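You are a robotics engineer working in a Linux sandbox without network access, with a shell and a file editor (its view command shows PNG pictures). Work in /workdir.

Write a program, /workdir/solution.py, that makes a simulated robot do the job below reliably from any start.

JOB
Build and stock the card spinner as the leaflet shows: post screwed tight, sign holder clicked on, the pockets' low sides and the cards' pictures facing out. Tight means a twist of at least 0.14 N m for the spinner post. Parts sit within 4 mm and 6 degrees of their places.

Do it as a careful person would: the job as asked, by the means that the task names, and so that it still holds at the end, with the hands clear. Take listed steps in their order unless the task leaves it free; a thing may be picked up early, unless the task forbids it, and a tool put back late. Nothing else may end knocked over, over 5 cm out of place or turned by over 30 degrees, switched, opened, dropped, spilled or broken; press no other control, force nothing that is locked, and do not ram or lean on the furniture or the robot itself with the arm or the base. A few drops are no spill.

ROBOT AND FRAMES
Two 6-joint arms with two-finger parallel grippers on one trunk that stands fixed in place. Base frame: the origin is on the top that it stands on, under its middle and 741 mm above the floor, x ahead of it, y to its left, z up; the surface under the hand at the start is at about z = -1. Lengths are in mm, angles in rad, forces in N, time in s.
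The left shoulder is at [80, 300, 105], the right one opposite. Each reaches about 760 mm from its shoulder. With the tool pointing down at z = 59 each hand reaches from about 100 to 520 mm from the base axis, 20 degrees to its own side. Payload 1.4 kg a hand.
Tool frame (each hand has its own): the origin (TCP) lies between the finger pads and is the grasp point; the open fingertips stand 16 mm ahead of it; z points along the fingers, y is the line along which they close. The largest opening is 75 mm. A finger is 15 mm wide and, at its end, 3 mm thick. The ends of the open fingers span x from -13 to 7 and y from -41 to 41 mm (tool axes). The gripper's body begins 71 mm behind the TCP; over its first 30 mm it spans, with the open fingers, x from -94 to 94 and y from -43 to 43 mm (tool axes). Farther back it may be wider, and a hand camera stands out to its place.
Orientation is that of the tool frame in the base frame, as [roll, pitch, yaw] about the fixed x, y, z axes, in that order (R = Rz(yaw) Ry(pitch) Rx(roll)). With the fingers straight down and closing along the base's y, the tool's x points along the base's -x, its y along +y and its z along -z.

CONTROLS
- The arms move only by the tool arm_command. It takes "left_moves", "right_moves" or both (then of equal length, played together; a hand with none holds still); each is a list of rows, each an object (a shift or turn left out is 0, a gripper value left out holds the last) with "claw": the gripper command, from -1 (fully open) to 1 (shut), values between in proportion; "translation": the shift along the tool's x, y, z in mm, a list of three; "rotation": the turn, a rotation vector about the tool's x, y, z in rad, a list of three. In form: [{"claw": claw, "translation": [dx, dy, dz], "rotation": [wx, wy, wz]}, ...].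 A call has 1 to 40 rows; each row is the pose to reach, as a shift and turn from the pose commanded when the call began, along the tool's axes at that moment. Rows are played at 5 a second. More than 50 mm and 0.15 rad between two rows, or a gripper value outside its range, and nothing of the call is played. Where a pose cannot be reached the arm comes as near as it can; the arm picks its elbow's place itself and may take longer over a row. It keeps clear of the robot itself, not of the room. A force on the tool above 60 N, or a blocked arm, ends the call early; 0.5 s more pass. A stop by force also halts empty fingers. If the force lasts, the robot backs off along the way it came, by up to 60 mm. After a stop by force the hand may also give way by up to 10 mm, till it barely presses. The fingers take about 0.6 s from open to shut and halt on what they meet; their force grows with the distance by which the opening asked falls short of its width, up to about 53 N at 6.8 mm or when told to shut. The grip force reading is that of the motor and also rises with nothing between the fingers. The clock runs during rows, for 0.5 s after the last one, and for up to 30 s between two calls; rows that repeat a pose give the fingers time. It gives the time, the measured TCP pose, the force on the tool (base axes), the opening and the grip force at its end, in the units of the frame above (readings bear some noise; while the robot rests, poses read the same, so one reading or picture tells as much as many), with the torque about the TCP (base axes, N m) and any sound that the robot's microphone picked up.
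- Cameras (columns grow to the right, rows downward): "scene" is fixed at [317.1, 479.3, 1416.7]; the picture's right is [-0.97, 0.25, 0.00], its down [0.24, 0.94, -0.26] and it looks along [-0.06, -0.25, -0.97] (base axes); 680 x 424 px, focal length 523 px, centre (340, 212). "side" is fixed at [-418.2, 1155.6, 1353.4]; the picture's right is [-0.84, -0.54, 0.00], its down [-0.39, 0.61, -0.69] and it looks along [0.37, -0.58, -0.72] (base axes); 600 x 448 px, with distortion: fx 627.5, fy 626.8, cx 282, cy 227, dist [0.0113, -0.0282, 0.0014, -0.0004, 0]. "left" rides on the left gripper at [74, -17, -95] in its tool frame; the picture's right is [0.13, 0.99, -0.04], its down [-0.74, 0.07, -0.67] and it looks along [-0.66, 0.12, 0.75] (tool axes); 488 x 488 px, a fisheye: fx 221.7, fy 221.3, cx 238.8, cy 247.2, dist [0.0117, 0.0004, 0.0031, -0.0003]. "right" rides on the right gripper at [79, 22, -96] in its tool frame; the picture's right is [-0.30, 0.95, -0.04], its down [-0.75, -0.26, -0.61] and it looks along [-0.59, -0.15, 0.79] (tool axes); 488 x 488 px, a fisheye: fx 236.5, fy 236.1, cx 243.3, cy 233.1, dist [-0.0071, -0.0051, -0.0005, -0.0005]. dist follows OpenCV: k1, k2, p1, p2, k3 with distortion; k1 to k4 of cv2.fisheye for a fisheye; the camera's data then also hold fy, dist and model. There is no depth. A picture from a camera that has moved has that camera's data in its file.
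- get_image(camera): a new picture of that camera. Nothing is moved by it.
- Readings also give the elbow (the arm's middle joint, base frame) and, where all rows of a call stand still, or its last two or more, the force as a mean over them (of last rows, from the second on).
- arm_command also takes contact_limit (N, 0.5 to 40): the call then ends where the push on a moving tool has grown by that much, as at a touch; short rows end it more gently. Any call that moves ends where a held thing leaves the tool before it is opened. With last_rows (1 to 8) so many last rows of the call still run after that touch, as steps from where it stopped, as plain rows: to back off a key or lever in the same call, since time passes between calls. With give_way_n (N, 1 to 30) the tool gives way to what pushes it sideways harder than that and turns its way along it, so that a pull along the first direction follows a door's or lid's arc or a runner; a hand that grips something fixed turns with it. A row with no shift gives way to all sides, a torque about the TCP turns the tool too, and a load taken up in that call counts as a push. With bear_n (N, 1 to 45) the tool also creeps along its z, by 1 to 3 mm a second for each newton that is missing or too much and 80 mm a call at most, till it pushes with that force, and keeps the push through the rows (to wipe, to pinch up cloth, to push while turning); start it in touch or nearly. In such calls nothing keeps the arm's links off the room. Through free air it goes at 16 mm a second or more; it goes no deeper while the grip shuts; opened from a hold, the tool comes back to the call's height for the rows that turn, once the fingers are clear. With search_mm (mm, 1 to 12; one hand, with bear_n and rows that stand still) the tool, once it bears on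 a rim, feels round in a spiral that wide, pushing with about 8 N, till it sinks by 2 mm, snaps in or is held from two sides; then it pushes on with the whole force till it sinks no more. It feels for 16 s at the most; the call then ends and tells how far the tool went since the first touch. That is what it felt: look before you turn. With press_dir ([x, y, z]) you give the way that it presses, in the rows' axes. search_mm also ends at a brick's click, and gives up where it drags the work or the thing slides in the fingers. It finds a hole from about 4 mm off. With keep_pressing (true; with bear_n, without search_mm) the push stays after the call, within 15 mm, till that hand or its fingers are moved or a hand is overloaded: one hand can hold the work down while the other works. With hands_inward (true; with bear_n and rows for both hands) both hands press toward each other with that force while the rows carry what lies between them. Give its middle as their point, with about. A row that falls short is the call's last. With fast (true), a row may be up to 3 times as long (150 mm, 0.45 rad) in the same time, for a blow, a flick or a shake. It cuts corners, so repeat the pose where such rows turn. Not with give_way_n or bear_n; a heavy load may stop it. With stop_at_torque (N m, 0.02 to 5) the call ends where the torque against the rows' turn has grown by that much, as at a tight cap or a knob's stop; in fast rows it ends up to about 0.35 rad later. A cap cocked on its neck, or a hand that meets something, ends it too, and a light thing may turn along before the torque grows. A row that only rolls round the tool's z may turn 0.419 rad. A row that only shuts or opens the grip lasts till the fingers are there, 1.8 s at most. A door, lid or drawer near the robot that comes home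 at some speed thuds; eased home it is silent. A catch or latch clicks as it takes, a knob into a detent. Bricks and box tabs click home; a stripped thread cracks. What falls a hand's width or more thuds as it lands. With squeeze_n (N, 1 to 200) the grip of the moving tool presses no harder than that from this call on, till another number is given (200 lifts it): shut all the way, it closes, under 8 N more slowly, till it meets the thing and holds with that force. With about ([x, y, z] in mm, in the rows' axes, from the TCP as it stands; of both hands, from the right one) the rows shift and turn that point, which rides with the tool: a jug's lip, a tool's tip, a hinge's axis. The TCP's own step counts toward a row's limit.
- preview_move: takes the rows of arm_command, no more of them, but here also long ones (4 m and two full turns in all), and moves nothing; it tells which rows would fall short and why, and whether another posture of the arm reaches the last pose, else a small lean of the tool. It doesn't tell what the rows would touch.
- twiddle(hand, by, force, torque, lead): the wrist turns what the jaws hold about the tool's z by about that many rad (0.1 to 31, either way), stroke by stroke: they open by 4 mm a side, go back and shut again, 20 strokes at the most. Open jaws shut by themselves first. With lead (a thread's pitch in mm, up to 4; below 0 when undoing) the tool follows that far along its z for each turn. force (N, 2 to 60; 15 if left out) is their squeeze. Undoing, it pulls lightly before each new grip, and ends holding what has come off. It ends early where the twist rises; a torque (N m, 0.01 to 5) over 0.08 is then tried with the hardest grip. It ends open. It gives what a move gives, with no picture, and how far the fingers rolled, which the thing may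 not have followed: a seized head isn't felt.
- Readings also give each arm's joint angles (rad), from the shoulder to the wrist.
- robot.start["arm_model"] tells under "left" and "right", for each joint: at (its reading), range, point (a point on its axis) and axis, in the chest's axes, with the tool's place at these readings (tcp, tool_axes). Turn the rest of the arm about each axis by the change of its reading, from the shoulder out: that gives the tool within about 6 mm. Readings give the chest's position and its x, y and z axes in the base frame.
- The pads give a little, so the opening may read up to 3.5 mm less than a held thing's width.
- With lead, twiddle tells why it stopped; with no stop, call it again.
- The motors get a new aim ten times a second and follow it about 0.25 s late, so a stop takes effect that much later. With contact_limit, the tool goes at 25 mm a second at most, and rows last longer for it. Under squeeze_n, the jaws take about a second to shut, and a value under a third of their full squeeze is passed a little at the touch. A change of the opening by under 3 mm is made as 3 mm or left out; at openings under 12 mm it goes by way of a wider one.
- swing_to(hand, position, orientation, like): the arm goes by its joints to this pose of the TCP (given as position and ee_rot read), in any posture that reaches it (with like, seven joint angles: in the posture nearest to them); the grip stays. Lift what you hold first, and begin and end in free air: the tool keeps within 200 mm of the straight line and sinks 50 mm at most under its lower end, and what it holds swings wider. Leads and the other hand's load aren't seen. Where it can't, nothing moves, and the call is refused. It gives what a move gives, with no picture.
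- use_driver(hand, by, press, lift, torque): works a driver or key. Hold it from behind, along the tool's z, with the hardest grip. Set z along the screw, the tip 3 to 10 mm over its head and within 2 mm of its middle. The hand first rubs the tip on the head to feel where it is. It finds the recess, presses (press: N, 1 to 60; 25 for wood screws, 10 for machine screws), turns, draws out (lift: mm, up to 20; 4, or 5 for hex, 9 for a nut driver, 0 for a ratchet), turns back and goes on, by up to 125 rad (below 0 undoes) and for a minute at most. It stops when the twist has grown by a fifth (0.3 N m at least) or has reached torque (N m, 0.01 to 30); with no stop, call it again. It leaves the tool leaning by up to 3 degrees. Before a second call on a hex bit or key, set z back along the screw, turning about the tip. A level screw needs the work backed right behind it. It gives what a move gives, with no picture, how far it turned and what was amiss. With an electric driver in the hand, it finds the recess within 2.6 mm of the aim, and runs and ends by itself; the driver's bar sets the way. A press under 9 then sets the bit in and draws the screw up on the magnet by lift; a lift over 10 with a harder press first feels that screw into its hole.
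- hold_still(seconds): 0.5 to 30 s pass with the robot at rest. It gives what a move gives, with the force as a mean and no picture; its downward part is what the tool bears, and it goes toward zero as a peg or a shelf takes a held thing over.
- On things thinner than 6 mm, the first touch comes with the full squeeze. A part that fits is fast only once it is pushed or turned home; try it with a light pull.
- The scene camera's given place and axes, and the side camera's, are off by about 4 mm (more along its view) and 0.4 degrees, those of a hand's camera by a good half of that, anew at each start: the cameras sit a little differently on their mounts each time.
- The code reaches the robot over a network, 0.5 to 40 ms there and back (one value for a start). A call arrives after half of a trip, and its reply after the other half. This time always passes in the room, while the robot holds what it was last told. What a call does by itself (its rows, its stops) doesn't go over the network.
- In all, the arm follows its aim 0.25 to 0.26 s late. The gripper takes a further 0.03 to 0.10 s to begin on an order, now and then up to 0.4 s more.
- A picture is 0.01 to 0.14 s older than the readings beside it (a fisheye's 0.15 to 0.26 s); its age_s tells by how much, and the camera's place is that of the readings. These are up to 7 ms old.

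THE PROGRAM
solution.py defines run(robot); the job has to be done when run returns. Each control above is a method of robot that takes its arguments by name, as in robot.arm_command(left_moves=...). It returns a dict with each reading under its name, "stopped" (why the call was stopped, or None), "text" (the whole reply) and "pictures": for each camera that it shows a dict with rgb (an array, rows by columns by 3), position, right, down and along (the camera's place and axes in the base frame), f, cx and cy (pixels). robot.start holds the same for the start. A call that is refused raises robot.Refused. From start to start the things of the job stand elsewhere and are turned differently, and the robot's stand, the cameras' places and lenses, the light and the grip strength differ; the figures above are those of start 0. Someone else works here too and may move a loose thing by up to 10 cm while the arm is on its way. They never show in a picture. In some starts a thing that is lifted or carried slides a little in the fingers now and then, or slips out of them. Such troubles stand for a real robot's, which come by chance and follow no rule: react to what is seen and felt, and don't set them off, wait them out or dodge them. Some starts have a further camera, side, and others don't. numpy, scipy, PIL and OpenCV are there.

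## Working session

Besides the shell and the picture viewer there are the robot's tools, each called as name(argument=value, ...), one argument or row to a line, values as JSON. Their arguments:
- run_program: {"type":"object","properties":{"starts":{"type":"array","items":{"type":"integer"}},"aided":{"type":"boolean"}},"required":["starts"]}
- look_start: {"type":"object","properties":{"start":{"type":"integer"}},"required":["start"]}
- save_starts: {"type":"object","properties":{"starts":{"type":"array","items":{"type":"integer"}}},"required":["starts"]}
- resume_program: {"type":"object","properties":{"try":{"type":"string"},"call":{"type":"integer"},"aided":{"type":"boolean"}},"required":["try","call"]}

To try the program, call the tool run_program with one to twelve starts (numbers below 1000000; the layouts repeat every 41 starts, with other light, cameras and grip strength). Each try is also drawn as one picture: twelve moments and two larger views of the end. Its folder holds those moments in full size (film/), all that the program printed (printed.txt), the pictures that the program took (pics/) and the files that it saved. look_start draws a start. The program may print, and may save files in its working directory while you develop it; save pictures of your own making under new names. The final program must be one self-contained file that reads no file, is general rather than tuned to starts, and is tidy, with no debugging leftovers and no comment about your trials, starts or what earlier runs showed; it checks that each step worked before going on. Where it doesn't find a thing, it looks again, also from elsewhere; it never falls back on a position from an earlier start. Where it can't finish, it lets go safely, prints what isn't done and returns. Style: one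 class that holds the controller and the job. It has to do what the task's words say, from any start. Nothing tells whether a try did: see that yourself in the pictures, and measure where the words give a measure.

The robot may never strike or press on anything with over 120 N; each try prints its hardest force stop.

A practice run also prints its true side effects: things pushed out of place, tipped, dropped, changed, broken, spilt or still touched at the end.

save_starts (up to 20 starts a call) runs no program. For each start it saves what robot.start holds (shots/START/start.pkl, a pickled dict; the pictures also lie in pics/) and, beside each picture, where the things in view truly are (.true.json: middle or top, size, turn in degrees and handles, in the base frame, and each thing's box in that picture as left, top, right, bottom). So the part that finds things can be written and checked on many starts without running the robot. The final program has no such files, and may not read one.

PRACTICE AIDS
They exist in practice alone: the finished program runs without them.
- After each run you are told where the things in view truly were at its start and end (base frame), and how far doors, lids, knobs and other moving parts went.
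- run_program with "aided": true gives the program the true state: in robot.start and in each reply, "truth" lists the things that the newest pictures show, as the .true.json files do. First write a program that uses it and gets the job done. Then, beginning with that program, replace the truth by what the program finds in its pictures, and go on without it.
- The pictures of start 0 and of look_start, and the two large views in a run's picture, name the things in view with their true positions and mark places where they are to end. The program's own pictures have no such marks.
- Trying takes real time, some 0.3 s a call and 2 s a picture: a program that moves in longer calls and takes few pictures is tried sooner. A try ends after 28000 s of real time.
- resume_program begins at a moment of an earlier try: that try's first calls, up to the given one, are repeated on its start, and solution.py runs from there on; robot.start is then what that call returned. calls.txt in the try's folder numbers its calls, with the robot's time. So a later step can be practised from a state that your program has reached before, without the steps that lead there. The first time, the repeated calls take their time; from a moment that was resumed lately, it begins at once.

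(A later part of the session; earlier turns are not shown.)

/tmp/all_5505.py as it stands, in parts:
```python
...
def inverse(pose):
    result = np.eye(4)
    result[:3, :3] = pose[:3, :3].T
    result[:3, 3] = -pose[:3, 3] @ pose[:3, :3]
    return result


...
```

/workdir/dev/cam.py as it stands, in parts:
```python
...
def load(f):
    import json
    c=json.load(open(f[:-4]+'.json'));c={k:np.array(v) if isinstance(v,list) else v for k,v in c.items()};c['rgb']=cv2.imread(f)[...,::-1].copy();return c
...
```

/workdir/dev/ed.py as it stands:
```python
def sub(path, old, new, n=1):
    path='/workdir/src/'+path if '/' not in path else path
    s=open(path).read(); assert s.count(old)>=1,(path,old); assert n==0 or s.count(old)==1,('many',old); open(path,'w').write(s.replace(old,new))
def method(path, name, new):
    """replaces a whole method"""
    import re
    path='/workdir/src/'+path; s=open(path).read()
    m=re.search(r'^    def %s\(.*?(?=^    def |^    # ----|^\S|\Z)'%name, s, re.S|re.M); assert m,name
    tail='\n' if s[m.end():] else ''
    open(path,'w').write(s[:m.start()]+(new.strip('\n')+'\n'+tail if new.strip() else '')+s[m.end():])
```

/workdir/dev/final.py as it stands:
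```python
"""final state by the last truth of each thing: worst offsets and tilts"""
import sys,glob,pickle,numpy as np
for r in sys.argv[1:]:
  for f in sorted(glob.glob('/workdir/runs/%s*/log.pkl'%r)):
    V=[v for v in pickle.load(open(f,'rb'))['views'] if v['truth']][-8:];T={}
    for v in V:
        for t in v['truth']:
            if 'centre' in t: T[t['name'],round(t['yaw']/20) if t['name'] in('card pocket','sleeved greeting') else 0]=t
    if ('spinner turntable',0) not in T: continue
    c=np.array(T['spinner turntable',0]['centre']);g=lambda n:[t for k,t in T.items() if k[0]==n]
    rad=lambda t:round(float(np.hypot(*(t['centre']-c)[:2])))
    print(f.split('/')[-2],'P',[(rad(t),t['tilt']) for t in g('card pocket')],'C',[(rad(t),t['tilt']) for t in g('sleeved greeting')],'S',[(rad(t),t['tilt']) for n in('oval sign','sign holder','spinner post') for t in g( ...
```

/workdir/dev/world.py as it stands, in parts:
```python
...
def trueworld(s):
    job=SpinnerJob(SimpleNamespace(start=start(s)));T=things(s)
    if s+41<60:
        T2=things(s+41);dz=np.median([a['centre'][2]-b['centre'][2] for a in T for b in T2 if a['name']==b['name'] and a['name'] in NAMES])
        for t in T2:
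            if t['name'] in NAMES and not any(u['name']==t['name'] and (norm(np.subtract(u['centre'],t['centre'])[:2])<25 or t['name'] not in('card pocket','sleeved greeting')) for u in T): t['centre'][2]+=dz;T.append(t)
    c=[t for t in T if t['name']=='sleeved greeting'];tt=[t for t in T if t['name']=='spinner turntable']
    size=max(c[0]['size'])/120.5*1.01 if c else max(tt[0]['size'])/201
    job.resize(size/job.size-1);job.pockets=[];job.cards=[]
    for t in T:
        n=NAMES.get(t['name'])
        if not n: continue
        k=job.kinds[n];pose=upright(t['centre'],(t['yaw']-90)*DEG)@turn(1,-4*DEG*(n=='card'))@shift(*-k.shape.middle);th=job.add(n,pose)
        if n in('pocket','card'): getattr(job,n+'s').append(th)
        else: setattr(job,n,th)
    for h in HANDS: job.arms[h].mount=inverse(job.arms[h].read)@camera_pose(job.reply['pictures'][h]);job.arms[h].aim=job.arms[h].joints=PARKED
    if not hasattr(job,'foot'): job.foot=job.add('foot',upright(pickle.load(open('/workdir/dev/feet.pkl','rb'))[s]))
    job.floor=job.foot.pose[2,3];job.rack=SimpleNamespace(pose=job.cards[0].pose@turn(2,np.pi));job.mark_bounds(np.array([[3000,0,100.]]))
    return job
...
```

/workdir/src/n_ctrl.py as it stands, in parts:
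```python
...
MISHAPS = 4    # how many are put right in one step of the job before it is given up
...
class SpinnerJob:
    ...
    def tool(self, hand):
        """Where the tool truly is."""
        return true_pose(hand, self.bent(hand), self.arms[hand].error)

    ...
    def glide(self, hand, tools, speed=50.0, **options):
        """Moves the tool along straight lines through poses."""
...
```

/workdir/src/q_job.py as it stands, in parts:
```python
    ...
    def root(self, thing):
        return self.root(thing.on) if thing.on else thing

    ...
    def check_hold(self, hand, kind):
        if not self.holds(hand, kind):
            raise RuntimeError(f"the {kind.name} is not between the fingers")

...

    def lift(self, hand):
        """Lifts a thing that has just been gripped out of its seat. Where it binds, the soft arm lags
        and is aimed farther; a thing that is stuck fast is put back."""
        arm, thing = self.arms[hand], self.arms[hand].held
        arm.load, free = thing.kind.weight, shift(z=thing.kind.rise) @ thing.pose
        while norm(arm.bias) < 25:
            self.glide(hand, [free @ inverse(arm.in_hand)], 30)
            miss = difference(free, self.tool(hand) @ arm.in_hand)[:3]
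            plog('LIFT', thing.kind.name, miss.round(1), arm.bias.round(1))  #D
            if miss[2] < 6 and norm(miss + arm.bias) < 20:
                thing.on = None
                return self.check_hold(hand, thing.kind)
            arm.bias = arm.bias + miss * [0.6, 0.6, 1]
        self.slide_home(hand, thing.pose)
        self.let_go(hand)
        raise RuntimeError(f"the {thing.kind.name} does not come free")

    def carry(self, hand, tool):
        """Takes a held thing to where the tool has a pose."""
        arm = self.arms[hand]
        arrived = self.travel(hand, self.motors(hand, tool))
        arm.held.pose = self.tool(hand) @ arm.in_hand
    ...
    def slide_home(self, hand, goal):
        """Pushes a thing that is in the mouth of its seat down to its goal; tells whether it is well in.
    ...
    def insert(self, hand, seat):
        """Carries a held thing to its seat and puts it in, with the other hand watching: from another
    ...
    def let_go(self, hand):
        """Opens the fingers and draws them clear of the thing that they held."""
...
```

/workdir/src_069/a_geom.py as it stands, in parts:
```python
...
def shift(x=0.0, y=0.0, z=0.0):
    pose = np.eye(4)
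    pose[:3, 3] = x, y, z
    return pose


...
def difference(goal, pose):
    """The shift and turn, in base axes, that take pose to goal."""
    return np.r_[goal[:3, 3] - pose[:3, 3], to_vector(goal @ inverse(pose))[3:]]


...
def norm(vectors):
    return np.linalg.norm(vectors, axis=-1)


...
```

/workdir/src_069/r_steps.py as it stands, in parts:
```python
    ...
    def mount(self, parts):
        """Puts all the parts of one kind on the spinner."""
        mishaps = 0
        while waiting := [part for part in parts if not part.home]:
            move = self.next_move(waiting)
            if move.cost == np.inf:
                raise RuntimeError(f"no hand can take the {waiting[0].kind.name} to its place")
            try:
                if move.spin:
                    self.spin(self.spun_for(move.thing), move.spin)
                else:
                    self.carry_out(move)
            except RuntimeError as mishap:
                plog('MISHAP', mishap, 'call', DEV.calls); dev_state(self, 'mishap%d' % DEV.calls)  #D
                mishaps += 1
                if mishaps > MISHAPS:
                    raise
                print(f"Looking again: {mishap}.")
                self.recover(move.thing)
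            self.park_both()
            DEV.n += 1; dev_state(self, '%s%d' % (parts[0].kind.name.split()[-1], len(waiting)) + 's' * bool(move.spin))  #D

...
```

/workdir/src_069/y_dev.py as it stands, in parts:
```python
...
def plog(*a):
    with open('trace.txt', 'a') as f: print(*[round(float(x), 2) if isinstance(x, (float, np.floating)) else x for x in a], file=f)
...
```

run_program(
  starts=[609,610,611,612,613,614,615,616,617,618],
  aided=true,
)

```text
start 609: the program ran to its end; ended at 863 s after 457 calls; force stops 0; side effects: sp board tipped; picture: runs/071_start609/film.png
truly, at the start (base frame, mm): thrust bearing middle [220.0, 41.0, 12.0], turned 156.0 degrees; spinner turntable middle [304.0, 247.0, 26.0], turned -128.0 degrees; oval sign middle [372.0, 99.0, 38.0], turned -72.0 degrees; card pocket middle [308.0, -298.0, 40.0], turned 103.0 degrees; sleeved greeting middle [329.0, -403.0, 71.0], turned -77.0 degrees; card pocket middle [351.0, -288.0, 40.0], turned 103.0 degrees; sleeved greeting middle [372.0, -393.0, 71.0], turned -77.0 degrees; card pocket middle [394.0, -278.0, 40.0], turned 103.0 degrees; sleeved greeting middle [415.0, -383.0, 71.0], turned -77.0 degrees; card pocket middle [437.0, -267.0, 40.0], turned 103.0 degrees; sleeved greeting middle [462.0, -372.0, 71.0], turned -77.0 degrees; card pocket middle [480.0, -257.0, 40.0], turned 103.0 degrees; sleeved greeting middle [501.0, -363.0, 71.0], turned -77.0 degrees; spinner post middle [321.0, 74.0, 63.0], turned -39.0 degrees; sign holder middle [271.0, 58.0, 21.0], turned -5.0 degrees; turntable board middle [262.0, 160.0, 10.0], turned -71.0 degrees
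truly, at the end (base frame, mm): thrust bearing middle [412.0, -48.0, 23.0], turned 134.0 degrees; spinner turntable middle [386.0, 500.0, 18.0], turned 20.0 degrees; oval sign middle [460.0, 19.0, 2.0], turned 92.0 degrees; card pocket middle [308.0, -298.0, 40.0], turned 103.0 degrees; sleeved greeting middle [329.0, -403.0, 71.0], turned -77.0 degrees; card pocket middle [351.0, -288.0, 40.0], turned 103.0 degrees; sleeved greeting middle [372.0, -393.0, 71.0], turned -77.0 degrees; card pocket middle [394.0, -278.0, 40.0], turned 103.0 degrees; sleeved greeting middle [415.0, -383.0, 71.0], turned -77.0 degrees; card pocket middle [437.0, -267.0, 40.0], turned 103.0 degrees; sleeved greeting middle [462.0, -372.0, 71.0], turned -77.0 degrees; card pocket middle [480.0, -257.0, 40.0], turned 103.0 degrees; sleeved greeting middle [501.0, -363.0, 71.0], turned -77.0 degrees; spinner post middle [492.0, 54.0, 7.0], turned -167.0 degrees; sign holder middle [294.0, -146.0, 12.0], turned 138.0 degrees; yellow t-shirt middle [189.0, 482.0, 27.0], its own corners (two of the hem, then the upper outer ends) [[198.0, 534.0, 0.0], [208.0, 469.0, -1.0], [229.0, 404.0, -1.0], [138.0, 537.0, -1.0]], the middle of its top edge [187.0, 425.0, 20.0], 20% lying open
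Looking again: the turntable does not come free.
Looking again: the turntable is not between the fingers.
Looking again: the turntable is not between the fingers.
Looking again: the turntable is not between the fingers.
Stopping: the turntable is lost or has fallen over.
Not done: the turntable on the bearing, the post screwed tight, the pockets in their slots, the cards in the pockets, the holder clicked on, the sign in its holder.

start 610: the program ran to its end; ended at 2130 s after 1168 calls; force stops 0; side effects: none; picture: runs/071_start610/film.png
truly, at the start (base frame, mm): thrust bearing middle [78.0, 480.0, 5.0], turned -148.0 degrees; spinner turntable middle [104.0, 634.0, 19.0], turned -108.0 degrees; oval sign middle [225.0, 562.0, 31.0], turned 101.0 degrees; card pocket middle [161.0, 150.0, 33.0], turned 103.0 degrees; sleeved greeting middle [183.0, 45.0, 64.0], turned -77.0 degrees; card pocket middle [204.0, 161.0, 33.0], turned 103.0 degrees; sleeved greeting middle [226.0, 56.0, 64.0], turned -77.0 degrees; card pocket middle [247.0, 171.0, 33.0], turned 103.0 degrees; sleeved greeting middle [269.0, 66.0, 64.0], turned -77.0 degrees; card pocket middle [290.0, 181.0, 33.0], turned 103.0 degrees; sleeved greeting middle [312.0, 76.0, 64.0], turned -77.0 degrees; card pocket middle [333.0, 191.0, 33.0], turned 103.0 degrees; sleeved greeting middle [355.0, 87.0, 64.0], turned -77.0 degrees; spinner post middle [175.0, 534.0, 56.0], turned 71.0 degrees; sign holder middle [128.0, 499.0, 14.0], turned 157.0 degrees; card spinner leaflet middle [492.0, 322.0, 124.0], turned -80.0 degrees
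truly, at the end (base frame, mm): thrust bearing middle [232.0, 323.0, 16.0], turned 69.0 degrees; spinner turntable middle [232.0, 324.0, 39.0], turned 138.0 degrees; oval sign middle [232.0, 323.0, 206.0], turned 0.0 degrees; card pocket middle [282.0, 379.0, 60.0], turned 139.0 degrees; sleeved greeting middle [160.0, 310.0, 95.0], turned -77.0 degrees; card pocket middle [224.0, 250.0, 60.0], turned -6.0 degrees; sleeved greeting middle [193.0, 389.0, 95.0], turned -149.0 degrees; card pocket middle [195.0, 388.0, 60.0], turned -149.0 degrees; sleeved greeting middle [284.0, 380.0, 95.0], turned 139.0 degrees; card pocket middle [300.0, 294.0, 60.0], turned 66.0 degrees; sleeved greeting middle [300.0, 294.0, 95.0], turned 66.0 degrees; card pocket middle [160.0, 308.0, 60.0], turned -77.0 degrees; sleeved greeting middle [224.0, 249.0, 95.0], turned -5.0 degrees; spinner post middle [232.0, 323.0, 116.0], turned 16.0 degrees; sign holder middle [232.0, 323.0, 177.0], turned 172.0 degrees; tea towel middle [310.0, -227.0, 13.0], its own corners [[344.0, -351.0, -8.0], [358.0, -203.0, -6.0], [261.0, -145.0, -8.0], [235.0, -318.0, -8.0]], 22% lying open
Looking again: there is no way for the pocket.
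The spinner is built and stocked.

start 611: the program ran to its end; ended at 2084 s after 1187 calls; force stops 0; side effects: none; picture: runs/071_start611/film.png
truly, at the start (base frame, mm): thrust bearing middle [238.0, 42.0, 7.0], turned 89.0 degrees; spinner turntable middle [279.0, 183.0, 20.0], turned -73.0 degrees; oval sign middle [399.0, 72.0, 32.0], turned 68.0 degrees; card pocket middle [271.0, -307.0, 34.0], turned 94.0 degrees; sleeved greeting middle [282.0, -408.0, 63.0], turned -86.0 degrees; card pocket middle [312.0, -304.0, 34.0], turned 94.0 degrees; sleeved greeting middle [323.0, -404.0, 63.0], turned -86.0 degrees; card pocket middle [354.0, -301.0, 34.0], turned 94.0 degrees; sleeved greeting middle [364.0, -401.0, 63.0], turned -86.0 degrees; card pocket middle [395.0, -298.0, 34.0], turned 94.0 degrees; sleeved greeting middle [406.0, -398.0, 63.0], turned -86.0 degrees; card pocket middle [436.0, -294.0, 34.0], turned 94.0 degrees; sleeved greeting middle [447.0, -395.0, 63.0], turned -86.0 degrees; spinner post middle [347.0, 48.0, 55.0], turned 106.0 degrees; sign holder middle [287.0, 54.0, 16.0], turned -27.0 degrees; turntable board middle [287.0, 151.0, 6.0], turned -76.0 degrees
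truly, at the end (base frame, mm): thrust bearing middle [327.0, -83.0, 18.0], turned 42.0 degrees; spinner turntable middle [327.0, -83.0, 39.0], turned 128.0 degrees; oval sign middle [327.0, -83.0, 197.0], turned 120.0 degrees; card pocket middle [302.0, -17.0, 59.0], turned -160.0 degrees; sleeved greeting middle [301.0, -15.0, 93.0], turned -160.0 degrees; card pocket middle [385.0, -121.0, 59.0], turned 56.0 degrees; sleeved greeting middle [254.0, -84.0, 93.0], turned -87.0 degrees; card pocket middle [381.0, -39.0, 59.0], turned 128.0 degrees; sleeved greeting middle [383.0, -38.0, 93.0], turned 128.0 degrees; card pocket middle [257.0, -85.0, 59.0], turned -87.0 degrees; sleeved greeting middle [386.0, -120.0, 93.0], turned 56.0 degrees; card pocket middle [308.0, -150.0, 59.0], turned -16.0 degrees; sleeved greeting middle [307.0, -149.0, 93.0], turned -16.0 degrees; spinner post middle [327.0, -83.0, 112.0], turned -31.0 degrees; sign holder middle [327.0, -83.0, 170.0], turned -42.0 degrees; yellow t-shirt middle [197.0, 479.0, 24.0], its own corners (two of the hem, then the upper outer ends) [[208.0, 530.0, -4.0], [214.0, 464.0, -4.0], [231.0, 398.0, -4.0], [148.0, 536.0, -4.0]], the middle of its top edge [191.0, 422.0, 17.0], 20% lying open
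The spinner is built and stocked.

start 612: the program ran to its end; ended at 2067 s after 1165 calls; force stops 0; side effects: none; picture: runs/071_start612/film.png
truly, at the start (base frame, mm): thrust bearing middle [200.0, 342.0, 6.0], turned 86.0 degrees; spinner turntable middle [240.0, 464.0, 19.0], turned 97.0 degrees; oval sign middle [339.0, 372.0, 30.0], turned 94.0 degrees; card pocket middle [223.0, -32.0, 32.0], turned 94.0 degrees; sleeved greeting middle [233.0, -135.0, 63.0], turned -86.0 degrees; card pocket middle [266.0, -29.0, 32.0], turned 94.0 degrees; sleeved greeting middle [276.0, -132.0, 63.0], turned -86.0 degrees; card pocket middle [309.0, -26.0, 32.0], turned 95.0 degrees; sleeved greeting middle [319.0, -130.0, 63.0], turned -86.0 degrees; card pocket middle [351.0, -23.0, 32.0], turned 94.0 degrees; sleeved greeting middle [361.0, -127.0, 63.0], turned -86.0 degrees; card pocket middle [394.0, -21.0, 32.0], turned 94.0 degrees; sleeved greeting middle [404.0, -124.0, 63.0], turned -86.0 degrees; spinner post middle [297.0, 343.0, 55.0], turned -2.0 degrees; sign holder middle [248.0, 312.0, 14.0], turned -4.0 degrees; card spinner leaflet middle [502.0, 318.0, 125.0], turned -82.0 degrees
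truly, at the end (base frame, mm): thrust bearing middle [311.0, 198.0, 16.0], turned 51.0 degrees; spinner turntable middle [310.0, 198.0, 38.0], turned 6.0 degrees; oval sign middle [311.0, 198.0, 200.0], turned 150.0 degrees; card pocket middle [347.0, 260.0, 59.0], turned 150.0 degrees; sleeved greeting middle [348.0, 262.0, 93.0], turned 150.0 degrees; card pocket middle [381.0, 182.0, 59.0], turned 77.0 degrees; sleeved greeting middle [261.0, 253.0, 93.0], turned -138.0 degrees; card pocket middle [263.0, 252.0, 59.0], turned -138.0 degrees; sleeved greeting middle [381.0, 182.0, 93.0], turned 78.0 degrees; card pocket middle [318.0, 126.0, 59.0], turned 6.0 degrees; sleeved greeting middle [319.0, 125.0, 93.0], turned 7.0 degrees; card pocket middle [244.0, 169.0, 59.0], turned -66.0 degrees; sleeved greeting middle [244.0, 168.0, 93.0], turned -66.0 degrees; spinner post middle [311.0, 198.0, 114.0], turned 82.0 degrees; sign holder middle [311.0, 198.0, 173.0], turned 26.0 degrees; turntable board middle [248.0, 431.0, 4.0], turned -77.0 degrees
The spinner is built and stocked.

start 613: the program ran to its end; ended at 2029 s after 1098 calls; force stops 0; side effects: none; picture: runs/071_start613/film.png
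truly, at the start (base frame, mm): thrust bearing middle [182.0, 237.0, 9.0], turned -100.0 degrees; spinner turntable middle [283.0, 368.0, 24.0], turned 132.0 degrees; oval sign middle [374.0, 212.0, 37.0], turned -132.0 degrees; card pocket middle [161.0, -122.0, 39.0], turned 91.0 degrees; sleeved greeting middle [167.0, -236.0, 72.0], turned -89.0 degrees; card pocket middle [208.0, -121.0, 39.0], turned 91.0 degrees; sleeved greeting middle [214.0, -235.0, 72.0], turned -89.0 degrees; card pocket middle [255.0, -120.0, 39.0], turned 91.0 degrees; sleeved greeting middle [260.0, -234.0, 72.0], turned -89.0 degrees; card pocket middle [301.0, -119.0, 39.0], turned 91.0 degrees; sleeved greeting middle [307.0, -233.0, 72.0], turned -89.0 degrees; card pocket middle [348.0, -119.0, 39.0], turned 91.0 degrees; sleeved greeting middle [354.0, -232.0, 72.0], turned -89.0 degrees; spinner post middle [313.0, 218.0, 63.0], turned 45.0 degrees; sign holder middle [244.0, 204.0, 19.0], turned -78.0 degrees; turntable board middle [278.0, 331.0, 7.0], turned -98.0 degrees
truly, at the end (base frame, mm): thrust bearing middle [349.0, 35.0, 21.0], turned -81.0 degrees; spinner turntable middle [350.0, 36.0, 45.0], turned -13.0 degrees; oval sign middle [349.0, 36.0, 222.0], turned 135.0 degrees; card pocket middle [318.0, 108.0, 67.0], turned -156.0 degrees; sleeved greeting middle [318.0, 108.0, 105.0], turned -155.0 degrees; card pocket middle [409.0, 88.0, 67.0], turned 132.0 degrees; sleeved greeting middle [272.0, 28.0, 105.0], turned -84.0 degrees; card pocket middle [417.0, -4.0, 67.0], turned 60.0 degrees; sleeved greeting middle [330.0, -42.0, 105.0], turned -12.0 degrees; card pocket middle [271.0, 29.0, 67.0], turned -84.0 degrees; sleeved greeting middle [420.0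, -5.0, 105.0], turned 60.0 degrees; card pocket middle [332.0, -41.0, 67.0], turned -12.0 degrees; sleeved greeting middle [411.0, 89.0, 105.0], turned 132.0 degrees; spinner post middle [349.0, 36.0, 127.0], turned -91.0 degrees; sign holder middle [349.0, 36.0, 192.0], turned -47.0 degrees; tea towel middle [198.0, -544.0, 16.0], its own corners [[195.0, -672.0, -4.0], [251.0, -535.0, -3.0], [175.0, -451.0, -4.0], [100.0, -609.0, -4.0]], 22% lying open
The spinner is built and stocked.

start 614: the program ran to its end; ended at 1957 s after 1113 calls; force stops 0; side effects: none; picture: runs/071_start614/film.png
truly, at the start (base frame, mm): thrust bearing middle [49.0, 505.0, 8.0], turned -131.0 degrees; spinner turntable middle [70.0, 656.0, 21.0], turned 165.0 degrees; oval sign middle [194.0, 572.0, 33.0], turned -59.0 degrees; card pocket middle [146.0, 147.0, 35.0], turned 106.0 degrees; sleeved greeting middle [178.0, 47.0, 66.0], turned -74.0 degrees; card pocket middle [188.0, 158.0, 35.0], turned 106.0 degrees; sleeved greeting middle [219.0, 59.0, 66.0], turned -74.0 degrees; card pocket middle [229.0, 170.0, 35.0], turned -73.0 degrees; sleeved greeting middle [261.0, 70.0, 66.0], turned -74.0 degrees; card pocket middle [270.0, 182.0, 35.0], turned 106.0 degrees; sleeved greeting middle [302.0, 82.0, 66.0], turned -74.0 degrees; card pocket middle [312.0, 194.0, 35.0], turned 106.0 degrees; sleeved greeting middle [343.0, 94.0, 66.0], turned -74.0 degrees; spinner post middle [123.0, 553.0, 57.0], turned 46.0 degrees; sign holder middle [97.0, 524.0, 17.0], turned 11.0 degrees; card spinner leaflet middle [446.0, 366.0, 128.0], turned -82.0 degrees
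truly, at the end (base frame, mm): thrust bearing middle [248.0, 396.0, 19.0], turned -162.0 degrees; spinner turntable middle [247.0, 396.0, 41.0], turned 136.0 degrees; oval sign middle [247.0, 396.0, 204.0], turned -151.0 degrees; card pocket middle [312.0, 365.0, 62.0], turned 64.0 degrees; sleeved greeting middle [210.0, 461.0, 96.0], turned -151.0 degrees; card pocket middle [237.0, 324.0, 62.0], turned -8.0 degrees; sleeved greeting middle [312.0, 364.0, 96.0], turned 64.0 degrees; card pocket middle [297.0, 448.0, 62.0], turned 136.0 degrees; sleeved greeting middle [237.0, 322.0, 96.0], turned -8.0 degrees; card pocket middle [212.0, 460.0, 62.0], turned -151.0 degrees; sleeved greeting middle [173.0, 383.0, 96.0], turned -80.0 degrees; card pocket middle [176.0, 383.0, 62.0], turned -80.0 degrees; sleeved greeting middle [296.0, 449.0, 96.0], turned 136.0 degrees; spinner post middle [247.0, 396.0, 117.0], turned 170.0 degrees; sign holder middle [247.0, 396.0, 176.0], turned -47.0 degrees; tea towel middle [295.0, -210.0, 16.0], its own corners [[330.0, -333.0, -4.0], [343.0, -185.0, -3.0], [245.0, -128.0, -4.0], [221.0, -301.0, -4.0]], 22% lying open
The spinner is built and stocked.

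start 615: the program ran to its end; ended at 2091 s after 1174 calls; force stops 0; side effects: none; picture: runs/071_start615/film.png
truly, at the start (base frame, mm): thrust bearing middle [223.0, 329.0, 13.0], turned -27.0 degrees; spinner turntable middle [300.0, 475.0, 27.0], turned 118.0 degrees; oval sign middle [396.0, 327.0, 40.0], turned 86.0 degrees; card pocket middle [241.0, -55.0, 42.0], turned 90.0 degrees; sleeved greeting middle [245.0, -168.0, 75.0], turned -90.0 degrees; card pocket middle [287.0, -55.0, 42.0], turned 90.0 degrees; sleeved greeting middle [291.0, -168.0, 75.0], turned -90.0 degrees; card pocket middle [334.0, -55.0, 42.0], turned 90.0 degrees; sleeved greeting middle [338.0, -168.0, 75.0], turned -90.0 degrees; card pocket middle [380.0, -55.0, 42.0], turned 89.0 degrees; sleeved greeting middle [384.0, -168.0, 75.0], turned -90.0 degrees; card pocket middle [427.0, -55.0, 42.0], turned 90.0 degrees; sleeved greeting middle [431.0, -168.0, 75.0], turned -90.0 degrees; spinner post middle [331.0, 315.0, 66.0], turned 41.0 degrees; sign holder middle [279.0, 331.0, 22.0], turned 70.0 degrees; spinner foot middle [379.0, 178.0, 42.0], turned -99.0 degrees
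truly, at the end (base frame, mm): thrust bearing middle [380.0, 177.0, 25.0], turned 49.0 degrees; spinner turntable middle [380.0, 178.0, 48.0], turned 92.0 degrees; oval sign middle [379.0, 177.0, 225.0], turned 165.0 degrees; card pocket middle [401.0, 253.0, 71.0], turned 165.0 degrees; sleeved greeting middle [400.0, 253.0, 108.0], turned 165.0 degrees; card pocket middle [315.0, 222.0, 71.0], turned -124.0 degrees; sleeved greeting middle [460.0, 181.0, 108.0], turned 92.0 degrees; card pocket middle [458.0, 181.0, 71.0], turned 92.0 degrees; sleeved greeting middle [408.0, 102.0, 108.0], turned 20.0 degrees; card pocket middle [407.0, 105.0, 71.0], turned 20.0 degrees; sleeved greeting middle [319.0, 128.0, 108.0], turned -52.0 degrees; card pocket middle [318.0, 129.0, 71.0], turned -52.0 degrees; sleeved greeting middle [313.0, 221.0, 108.0], turned -124.0 degrees; spinner post middle [379.0, 178.0, 130.0], turned 91.0 degrees; sign holder middle [379.0, 178.0, 195.0], turned 26.0 degrees; tea towel middle [317.0, -440.0, 20.0], its own corners [[330.0, -567.0, 0.0], [369.0, -425.0, 1.0], [284.0, -351.0, 0.0], [228.0, -516.0, 0.0]], 22% lying open
The spinner is built and stocked.

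start 616: the program ran to its end; ended at 2156 s after 1228 calls; force stops 0; side effects: none; picture: runs/071_start616/film.png
truly, at the start (base frame, mm): thrust bearing middle [271.0, 341.0, 10.0], turned 120.0 degrees; spinner turntable middle [371.0, 469.0, 24.0], turned -168.0 degrees; oval sign middle [445.0, 297.0, 37.0], turned -109.0 degrees; card pocket middle [237.0, -53.0, 39.0], turned 83.0 degrees; sleeved greeting middle [227.0, -164.0, 72.0], turned -97.0 degrees; card pocket middle [283.0, -58.0, 39.0], turned 83.0 degrees; sleeved greeting middle [272.0, -169.0, 72.0], turned -97.0 degrees; card pocket middle [328.0, -64.0, 39.0], turned 83.0 degrees; sleeved greeting middle [318.0, -175.0, 72.0], turned -97.0 degrees; card pocket middle [373.0, -70.0, 39.0], turned 83.0 degrees; sleeved greeting middle [363.0, -181.0, 72.0], turned -97.0 degrees; card pocket middle [419.0, -76.0, 39.0], turned 83.0 degrees; sleeved greeting middle [408.0, -186.0, 72.0], turned -97.0 degrees; spinner post middle [392.0, 304.0, 63.0], turned 133.0 degrees; sign holder middle [511.0, 289.0, 10.0], turned 81.0 degrees; turntable board middle [366.0, 433.0, 8.0], turned -98.0 degrees
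truly, at the end (base frame, mm): thrust bearing middle [419.0, 134.0, 22.0], turned 93.0 degrees; spinner turntable middle [419.0, 134.0, 45.0], turned 112.0 degrees; oval sign middle [419.0, 134.0, 219.0], turned -30.0 degrees; card pocket middle [413.0, 211.0, 67.0], turned -176.0 degrees; sleeved greeting middle [493.0, 166.0, 104.0], turned 113.0 degrees; card pocket middle [491.0, 164.0, 67.0], turned 113.0 degrees; sleeved greeting middle [413.0, 214.0, 104.0], turned -176.0 degrees; card pocket middle [344.0, 153.0, 67.0], turned -104.0 degrees; sleeved greeting middle [343.0, 152.0, 104.0], turned -103.0 degrees; card pocket middle [379.0, 69.0, 67.0], turned -31.0 degrees; sleeved greeting middle [378.0, 67.0, 104.0], turned -31.0 degrees; card pocket middle [469.0, 75.0, 67.0], turned 41.0 degrees; sleeved greeting middle [470.0, 73.0, 104.0], turned 41.0 degrees; spinner post middle [419.0, 134.0, 126.0], turned -113.0 degrees; sign holder middle [419.0, 134.0, 189.0], turned 66.0 degrees; tea towel middle [239.0, -449.0, 17.0], its own corners [[226.0, -576.0, -3.0], [293.0, -444.0, -2.0], [224.0, -355.0, -3.0], [137.0, -506.0, -3.0]], 22% lying open
The spinner is built and stocked.

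start 617: the program ran to its end; ended at 2271 s after 1256 calls; force stops 0; side effects: none; picture: runs/071_start617/film.png
truly, at the start (base frame, mm): thrust bearing middle [219.0, 287.0, 7.0], turned 98.0 degrees; spinner turntable middle [300.0, 433.0, 21.0], turned 79.0 degrees; oval sign middle [385.0, 313.0, 34.0], turned 88.0 degrees; card pocket middle [236.0, -52.0, 36.0], turned 91.0 degrees; sleeved greeting middle [235.0, -166.0, 70.0], turned -89.0 degrees; card pocket middle [283.0, -51.0, 36.0], turned 91.0 degrees; sleeved greeting middle [282.0, -166.0, 70.0], turned -89.0 degrees; card pocket middle [330.0, -51.0, 36.0], turned 91.0 degrees; sleeved greeting middle [329.0, -165.0, 70.0], turned -89.0 degrees; card pocket middle [377.0, -50.0, 36.0], turned 91.0 degrees; sleeved greeting middle [376.0, -164.0, 70.0], turned -89.0 degrees; card pocket middle [424.0, -49.0, 36.0], turned 91.0 degrees; sleeved greeting middle [423.0, -164.0, 70.0], turned -89.0 degrees; spinner post middle [350.0, 285.0, 61.0], turned 111.0 degrees; sign holder middle [271.0, 309.0, 17.0], turned -148.0 degrees; turntable board middle [300.0, 396.0, 5.0], turned -89.0 degrees
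truly, at the end (base frame, mm): thrust bearing middle [408.0, 128.0, 19.0], turned 88.0 degrees; spinner turntable middle [409.0, 128.0, 43.0], turned 11.0 degrees; oval sign middle [409.0, 128.0, 221.0], turned 150.0 degrees; card pocket middle [443.0, 199.0, 65.0], turned 155.0 degrees; sleeved greeting middle [444.0, 201.0, 103.0], turned 155.0 degrees; card pocket middle [351.0, 182.0, 65.0], turned -133.0 degrees; sleeved greeting middle [489.0, 117.0, 103.0], turned 82.0 degrees; card pocket middle [487.0, 118.0, 65.0], turned 82.0 degrees; sleeved greeting middle [423.0, 50.0, 103.0], turned 11.0 degrees; card pocket middle [424.0, 50.0, 65.0], turned 11.0 degrees; sleeved greeting middle [339.0, 89.0, 103.0], turned -61.0 degrees; card pocket middle [339.0, 89.0, 65.0], turned -62.0 degrees; sleeved greeting middle [350.0, 182.0, 103.0], turned -133.0 degrees; spinner post middle [408.0, 128.0, 126.0], turned -103.0 degrees; sign holder middle [408.0, 128.0, 191.0], turned 138.0 degrees; tea towel middle [297.0, -459.0, 14.0], its own corners [[301.0, -587.0, -7.0], [350.0, -447.0, -5.0], [269.0, -367.0, -7.0], [203.0, -529.0, -7.0]], 22% lying open
The spinner is built and stocked.

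start 618: the program ran to its end; ended at 1905 s after 1063 calls; force stops 0; side effects: none; picture: runs/071_start618/film.png
truly, at the start (base frame, mm): thrust bearing middle [216.0, 315.0, 6.0], turned 152.0 degrees; spinner turntable middle [276.0, 454.0, 19.0], turned -16.0 degrees; oval sign middle [385.0, 343.0, 30.0], turned 114.0 degrees; card pocket middle [248.0, -52.0, 32.0], turned 93.0 degrees; sleeved greeting middle [256.0, -156.0, 63.0], turned -87.0 degrees; card pocket middle [291.0, -50.0, 32.0], turned 93.0 degrees; sleeved greeting middle [299.0, -154.0, 63.0], turned -87.0 degrees; card pocket middle [333.0, -48.0, 32.0], turned 93.0 degrees; sleeved greeting middle [342.0, -152.0, 63.0], turned -87.0 degrees; card pocket middle [376.0, -46.0, 32.0], turned 93.0 degrees; sleeved greeting middle [384.0, -150.0, 63.0], turned -87.0 degrees; card pocket middle [418.0, -44.0, 32.0], turned 93.0 degrees; sleeved greeting middle [427.0, -148.0, 63.0], turned -87.0 degrees; spinner post middle [325.0, 316.0, 55.0], turned 153.0 degrees; sign holder middle [267.0, 321.0, 14.0], turned -103.0 degrees; spinner foot middle [372.0, 209.0, 32.0], turned -67.0 degrees
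truly, at the end (base frame, mm): thrust bearing middle [371.0, 206.0, 16.0], turned 98.0 degrees; spinner turntable middle [371.0, 207.0, 38.0], turned 176.0 degrees; oval sign middle [371.0, 207.0, 200.0], turned 165.0 degrees; card pocket middle [377.0, 278.0, 59.0], turned 176.0 degrees; sleeved greeting middle [441.0, 224.0, 93.0], turned 104.0 degrees; card pocket middle [305.0, 235.0, 59.0], turned -112.0 degrees; sleeved greeting middle [376.0, 279.0, 93.0], turned 176.0 degrees; card pocket middle [441.0, 224.0, 59.0], turned 104.0 degrees; sleeved greeting middle [409.0, 144.0, 93.0], turned 31.0 degrees; card pocket middle [325.0, 152.0, 59.0], turned -40.0 degrees; sleeved greeting middle [304.0, 233.0, 93.0], turned -112.0 degrees; card pocket middle [409.0, 146.0, 59.0], turned 31.0 degrees; sleeved greeting middle [326.0, 151.0, 93.0], turned -40.0 degrees; spinner post middle [371.0, 207.0, 113.0], turned -114.0 degrees; sign holder middle [371.0, 207.0, 172.0], turned -88.0 degrees; tea towel middle [337.0, -424.0, 14.0], its own corners [[353.0, -551.0, -7.0], [388.0, -407.0, -5.0], [301.0, -336.0, -7.0], [250.0, -503.0, -7.0]], 22% lying open
The spinner is built and stocked.
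```

```bash
cd /workdir && grep -H -E "^(DIM|DOUBT)" runs/071*/trace.txt | cut -c10-140; python3 dev/final.py 071; dev/tt 071_start609 "MOVE|LIFT|MISHAP|FOUND|SLID|HOME" 170; dev/tt 071_start610 "MISHAP" 170
```

```text
start609/trace.txt:DIM turntable 0.44 0.45 [ 162. -203.   50.]
start611/trace.txt:DIM sign 0.46 0.3 [-231.  -44.   76.]
start613/trace.txt:DIM sign 0.43 0.45 [265.  51.  86.]
start613/trace.txt:DIM sign 0.53 0.42 [215. -34.  51.]
start613/trace.txt:DIM sign 0.56 0.42 [213. -29.  55.]
start614/trace.txt:DIM pocket 0.56 0.3 [ 179. -212.  102.]
start615/trace.txt:DIM turntable 0.43 0.45 [  87. -277.  130.]
start615/trace.txt:DIM turntable 0.59 0.42 [-151. -259.   68.]
start615/trace.txt:DIM turntable 0.59 0.42 [-155. -256.   71.]
start616/trace.txt:DIM pocket 0.61 0.3 [ -93. -235.  165.]
start617/trace.txt:DIM holder 0.37 0.45 [ 166. -220.  112.]
start617/trace.txt:DIM holder 0.52 0.42 [286.  14.  63.]
start617/trace.txt:DIM holder 0.55 0.42 [290.  16.  67.]
start617/trace.txt:DIM holder 0.55 0.42 [289.  16.  67.]
071_start609 P [(763, 0)] C [(871, 4)] S [(487, 93), (653, 0), (458, 91)]
071_start610 P [(74, 0), (74, 0), (74, 0), (74, 0), (74, 0)] C [(73, 0), (76, 3), (76, 3), (74, 0), (75, 0)] S [(1, 0), (1, 0), (1, 0)]
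071_start611 P [(71, 0), (69, 0), (70, 0), (70, 0), (70, 0)] C [(73, 4), (73, 3), (72, 3), (70, 0), (69, 0)] S [(0, 0), (0, 0), (0, 0)]
071_start612 P [(72, 0), (73, 0), (72, 0), (72, 0), (72, 0)] C [(74, 2), (74, 2), (73, 0), (74, 2), (72, 0)] S [(1, 0), (1, 0), (1, 0)]
071_start613 P [(79, 0), (79, 0), (78, 0), (79, 0), (79, 0)] C [(79, 0), (78, 1), (81, 2), (81, 3), (81, 3)] S [(1, 0), (1, 0), (1, 0)]
071_start614 P [(72, 0), (73, 0), (72, 0), (73, 0), (72, 0)] C [(75, 4), (72, 0), (75, 3), (75, 3), (72, 0)] S [(0, 0), (0, 0), (0, 0)]
071_start615 P [(78, 0), (78, 0), (78, 0), (78, 0), (79, 0)] C [(78, 1), (80, 3), (81, 3), (79, 0), (80, 0)] S [(1, 0), (1, 0), (1, 0)]
071_start616 P [(77, 0), (78, 0), (77, 0), (76, 0), (77, 0)] C [(81, 3), (80, 3), (78, 0), (79, 2), (80, 3)] S [(0, 0), (0, 0), (0, 0)]
071_start617 P [(79, 0), (79, 0), (79, 0), (79, 0), (80, 0)] C [(81, 2), (81, 3), (79, 1), (80, 0), (80, 0)] S [(0, 0), (1, 0), (1, 0)]
071_start618 P [(71, 0), (72, 0), (72, 0), (72, 0), (72, 0)] C [(72, 0), (72, 0), (74, 2), (72, 0), (72, 0)] S [(0, 0), (0, 0), (0, 0)]
MOVE bearing right 0.49 to foot pitch 32 0. 0. 11. swivel 0 call 126 t 236.4
LIFT bearing 1.4 1.8 6.1 -0.4 -0.8 -2.1
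LIFT bearing 0.7 1.4 -0.9 0.4 0.3 3.9
HOME 0.6 -0.7 -1.1 2.08
MOVE turntable left 0.96 to foot pitch 40 0. 0. 26. swivel 0 call 179 t 309.6
LIFT turntable 16.7 -9.8 15.1 0. 0. 0.
LIFT turntable 8.7 -8.4 1.8 10. -5.9 15.1
HOME -5.4 -9.2 12.7 10.04
MISHAP the turntable does not come free call 217
FOUND foot 0.51 1651 -0.2 0.7 -0.5 -0. 0. -0. err -4.5 0.1 -2.2 tilt 0.0/0
FOUND turntable 0.7 1799 -1.4 -8.3 -1.2 1.3 -0.5 16.8 err -4.3 0.9 -4.3 yaw -0 tilt 1.4/1
MOVE turntable left 0.94 to foot pitch 40 0. 0. 26. swivel 0 call 256 t 451.4
LIFT turntable 13.8 -10.1 16.5 -0.5 0.1 -1.7
LIFT turntable 6.8 -8.3 1. 7.8 -6. 14.9
LIFT turntable 3.8 -3.5 -0.5 11.9 -11. 15.9
LIFT turntable -0.6 0.4 -2.3 14.1 -13.1 15.4
LIFT turntable -3.7 3.2 -3.5 13.8 -12.8 13.2
MISHAP the turntable is not between the fingers call 271
FOUND foot 0.53 1654 0.6 -0.3 -0.2 -0. 0. -0. err -3.9 -0.2 -2.4 tilt 0.0/0
FOUND turntable 0.66 1502 -49.2 16. -72.2 3.5 6.1 -12.9 err -4.2 0.1 -3.9 yaw 0 tilt 1.1/1
MOVE turntable left 1.01 to foot pitch 40 0. 0. 26. swivel 0 call 310 t 554.7
LIFT turntable 4. -5.2 6.1 0. 0. 0.
LIFT turntable 4.9 -4.3 1.8 2.4 -3.1 6.1
SLID turntable 0.47 0.8 1.2 0.1 -8.2 -10.6 -9.2 0.8
SLID turntable 0.8 1.56 -0.3 0.4 7.2 -8.8 -13.5 -6.7
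MISHAP the turntable is not between the fingers call 332
FOUND foot 0.36 193 6.7 -4.6 6.6 0. -0. -0. err -4.4 -0.7 1.3 tilt 0.0/0
FOUND turntable 0.6 912 -73.9 102.6 -81.4 -2.4 -2.3 82.6 err -4.3 0.1 -3.5 yaw 0 tilt 1.4/2
MOVE turntable right 1.8 to foot pitch -32 0. 0. 26. swivel 0 call 372 t 698.3
LIFT turntable 2.3 0.4 15.9 1.3 -1.4 -4.3
LIFT turntable 0.6 -0.1 -0. 2.7 -1.2 11.6
MISHAP the turntable is not between the fingers call 393
FOUND foot 0.56 1063 0.4 0.9 -2.6 -0. 0. -0. err -4. 0.2 -1.4 tilt 0.0/0
FOUND turntable 0.15 1803 -6. -0.3 -0.5 -1.2 2.1 -0.7 err 6.8 -456.3 126.5 yaw 34 tilt 6.8/173
FOUND turntable 0.15 3381 1.2 3.2 -5.4 0.3 1.1 -0.9 err 13.7 -453.3 121.4 yaw 34 tilt 8.7/173
MISHAP there is no way for the pocket call 604
```

View /workdir/runs/071_start609/film.png

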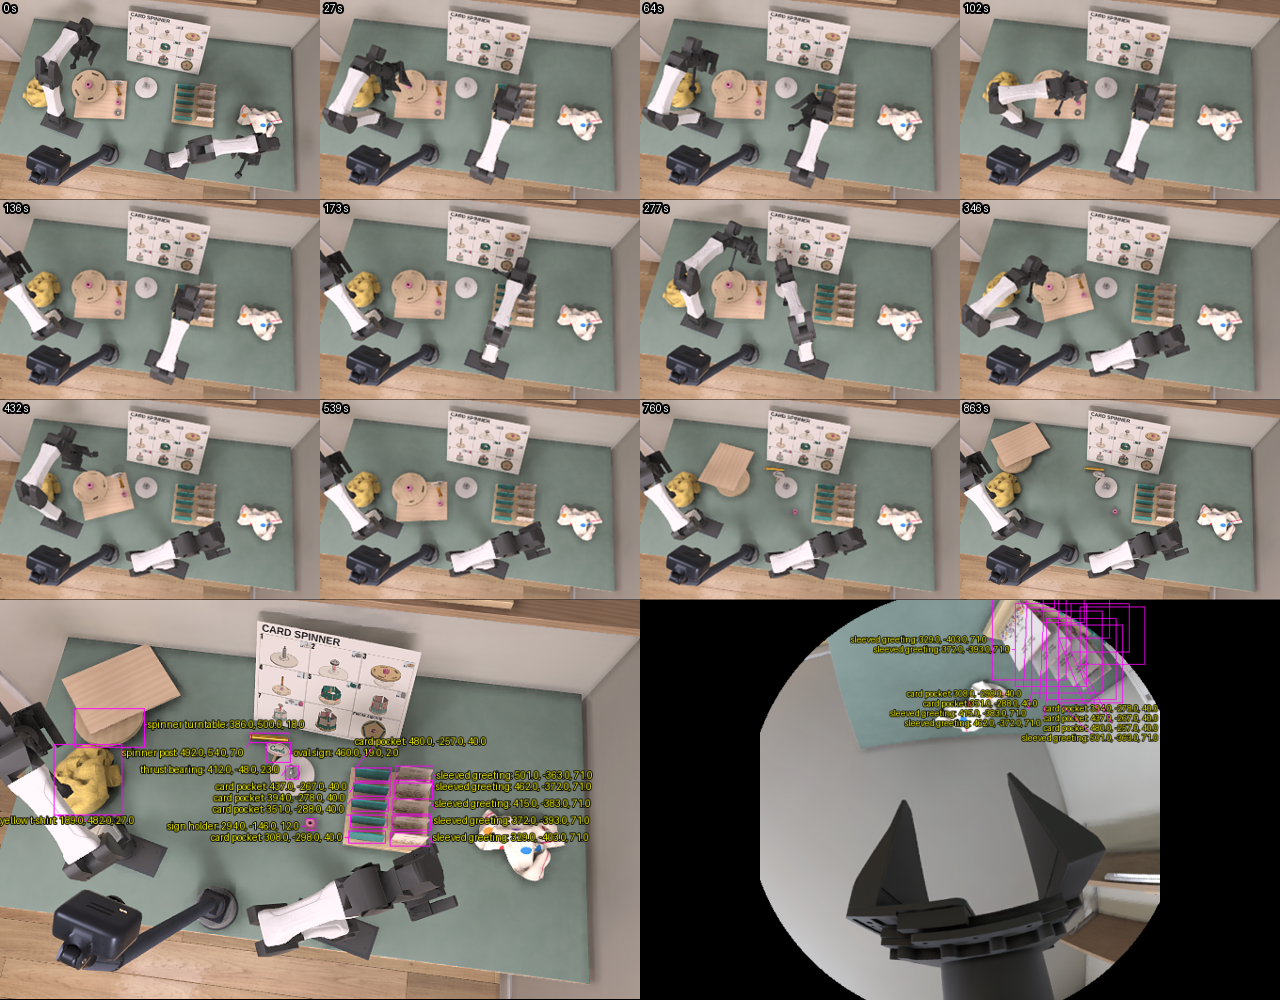

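```bash
cd /workdir && python3 - <<'E'
import sys; sys.path.insert(0,'/workdir/dev')
from ed import *
method('q_job.py','lift','''    def lift(self, hand):
        """Lifts a thing that has just been gripped out of its seat. Where it binds, the soft arm lags and is
        aimed farther. A thing that is stuck fast is put back, and left alone if loose parts would come along."""
        arm, thing = self.arms[hand], self.arms[hand].held
        arm.load, free = thing.kind.weight, shift(z=thing.kind.rise) @ thing.pose
        while norm(arm.bias) < 25:
            self.glide(hand, [free @ inverse(arm.in_hand)], 30)
            miss = difference(free, self.tool(hand) @ arm.in_hand)[:3]
            plog('LIFT', thing.kind.name, miss.round(1), arm.bias.round(1))  #D
            if miss[2] >= 6:
                arm.bias = arm.bias + miss * [0.6, 0.6, 1]
            elif norm(miss + arm.bias) > 20:    # something heavy hangs on it
                break
            else:
                thing.on = None
                return self.check_hold(hand, thing.kind)
        arm.bias, thing.stuck = np.zeros(3), self.root(thing) is not self.foot
        self.slide_home(hand, thing.pose)
        self.let_go(hand)
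        raise RuntimeError(f"the {thing.kind.name} does not come free")
''')
sub('r_steps.py','if mishaps > MISHAPS:','if mishaps > MISHAPS or move.thing.stuck:')
E
sed -n '/    def add(/,/def resize/p' src/o_plan.py; sed -n '/def lift/,/def carry/p' src/q_job.py | tail -6; cat > dev/t114.py <<'E'
import pickle,glob,re,sys,numpy as np
from numpy.linalg import norm
for f in sorted(glob.glob('/workdir/runs/%s*/log.pkl'%sys.argv[1])):
    d=pickle.load(open(f,'rb'));ev=[];call=0
    for l in open(f.replace('log.pkl','trace.txt')):
        m=re.match(r'  (\d+) ',l)
        if m: call=int(m.group(1))
        if l.startswith(('MOVE','SPIN','RIGHT')): ev.append((call,l.split()[0][0]+l.split()[1][0]))
    last={};out=[]
    for v in d['views']:
        T=v['truth'] or [];C=[t for t in T if t['name']=='sleeved greeting' and t['centre'][2]>85];P=[t for t in T if t['name']=='card pocket']
        for c in C:
            if not P: continue
            p=min(P,key=lambda p:norm(np.subtract(p['centre'],c['centre'])[:2]));x=np.subtract(c['centre'],p['centre'])
            if norm(x[:2])>8 or x[2]>40: continue
            k=c.get('id',c.get('body',None))
            last.setdefault(k,[]).append((v['call'],c['tilt']))
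    print(f.split('/')[-2],list(C[0].keys()) if C else '');break
E
python3 dev/t114.py 071_start61
```

```text
    def add(self, name, pose, on=None):
        self.things.append(SimpleNamespace(kind=self.kinds[name], pose=pose, on=on, home=False))
        return self.things[-1]

    def resize(self, growth):
        arm.bias, thing.stuck = np.zeros(3), self.root(thing) is not self.foot
        self.slide_home(hand, thing.pose)
        self.let_go(hand)
        raise RuntimeError(f"the {thing.kind.name} does not come free")

    def carry(self, hand, tool):
071_start610 ['name', 'centre', 'size', 'yaw', 'tilt', 'foot_top_z']
```

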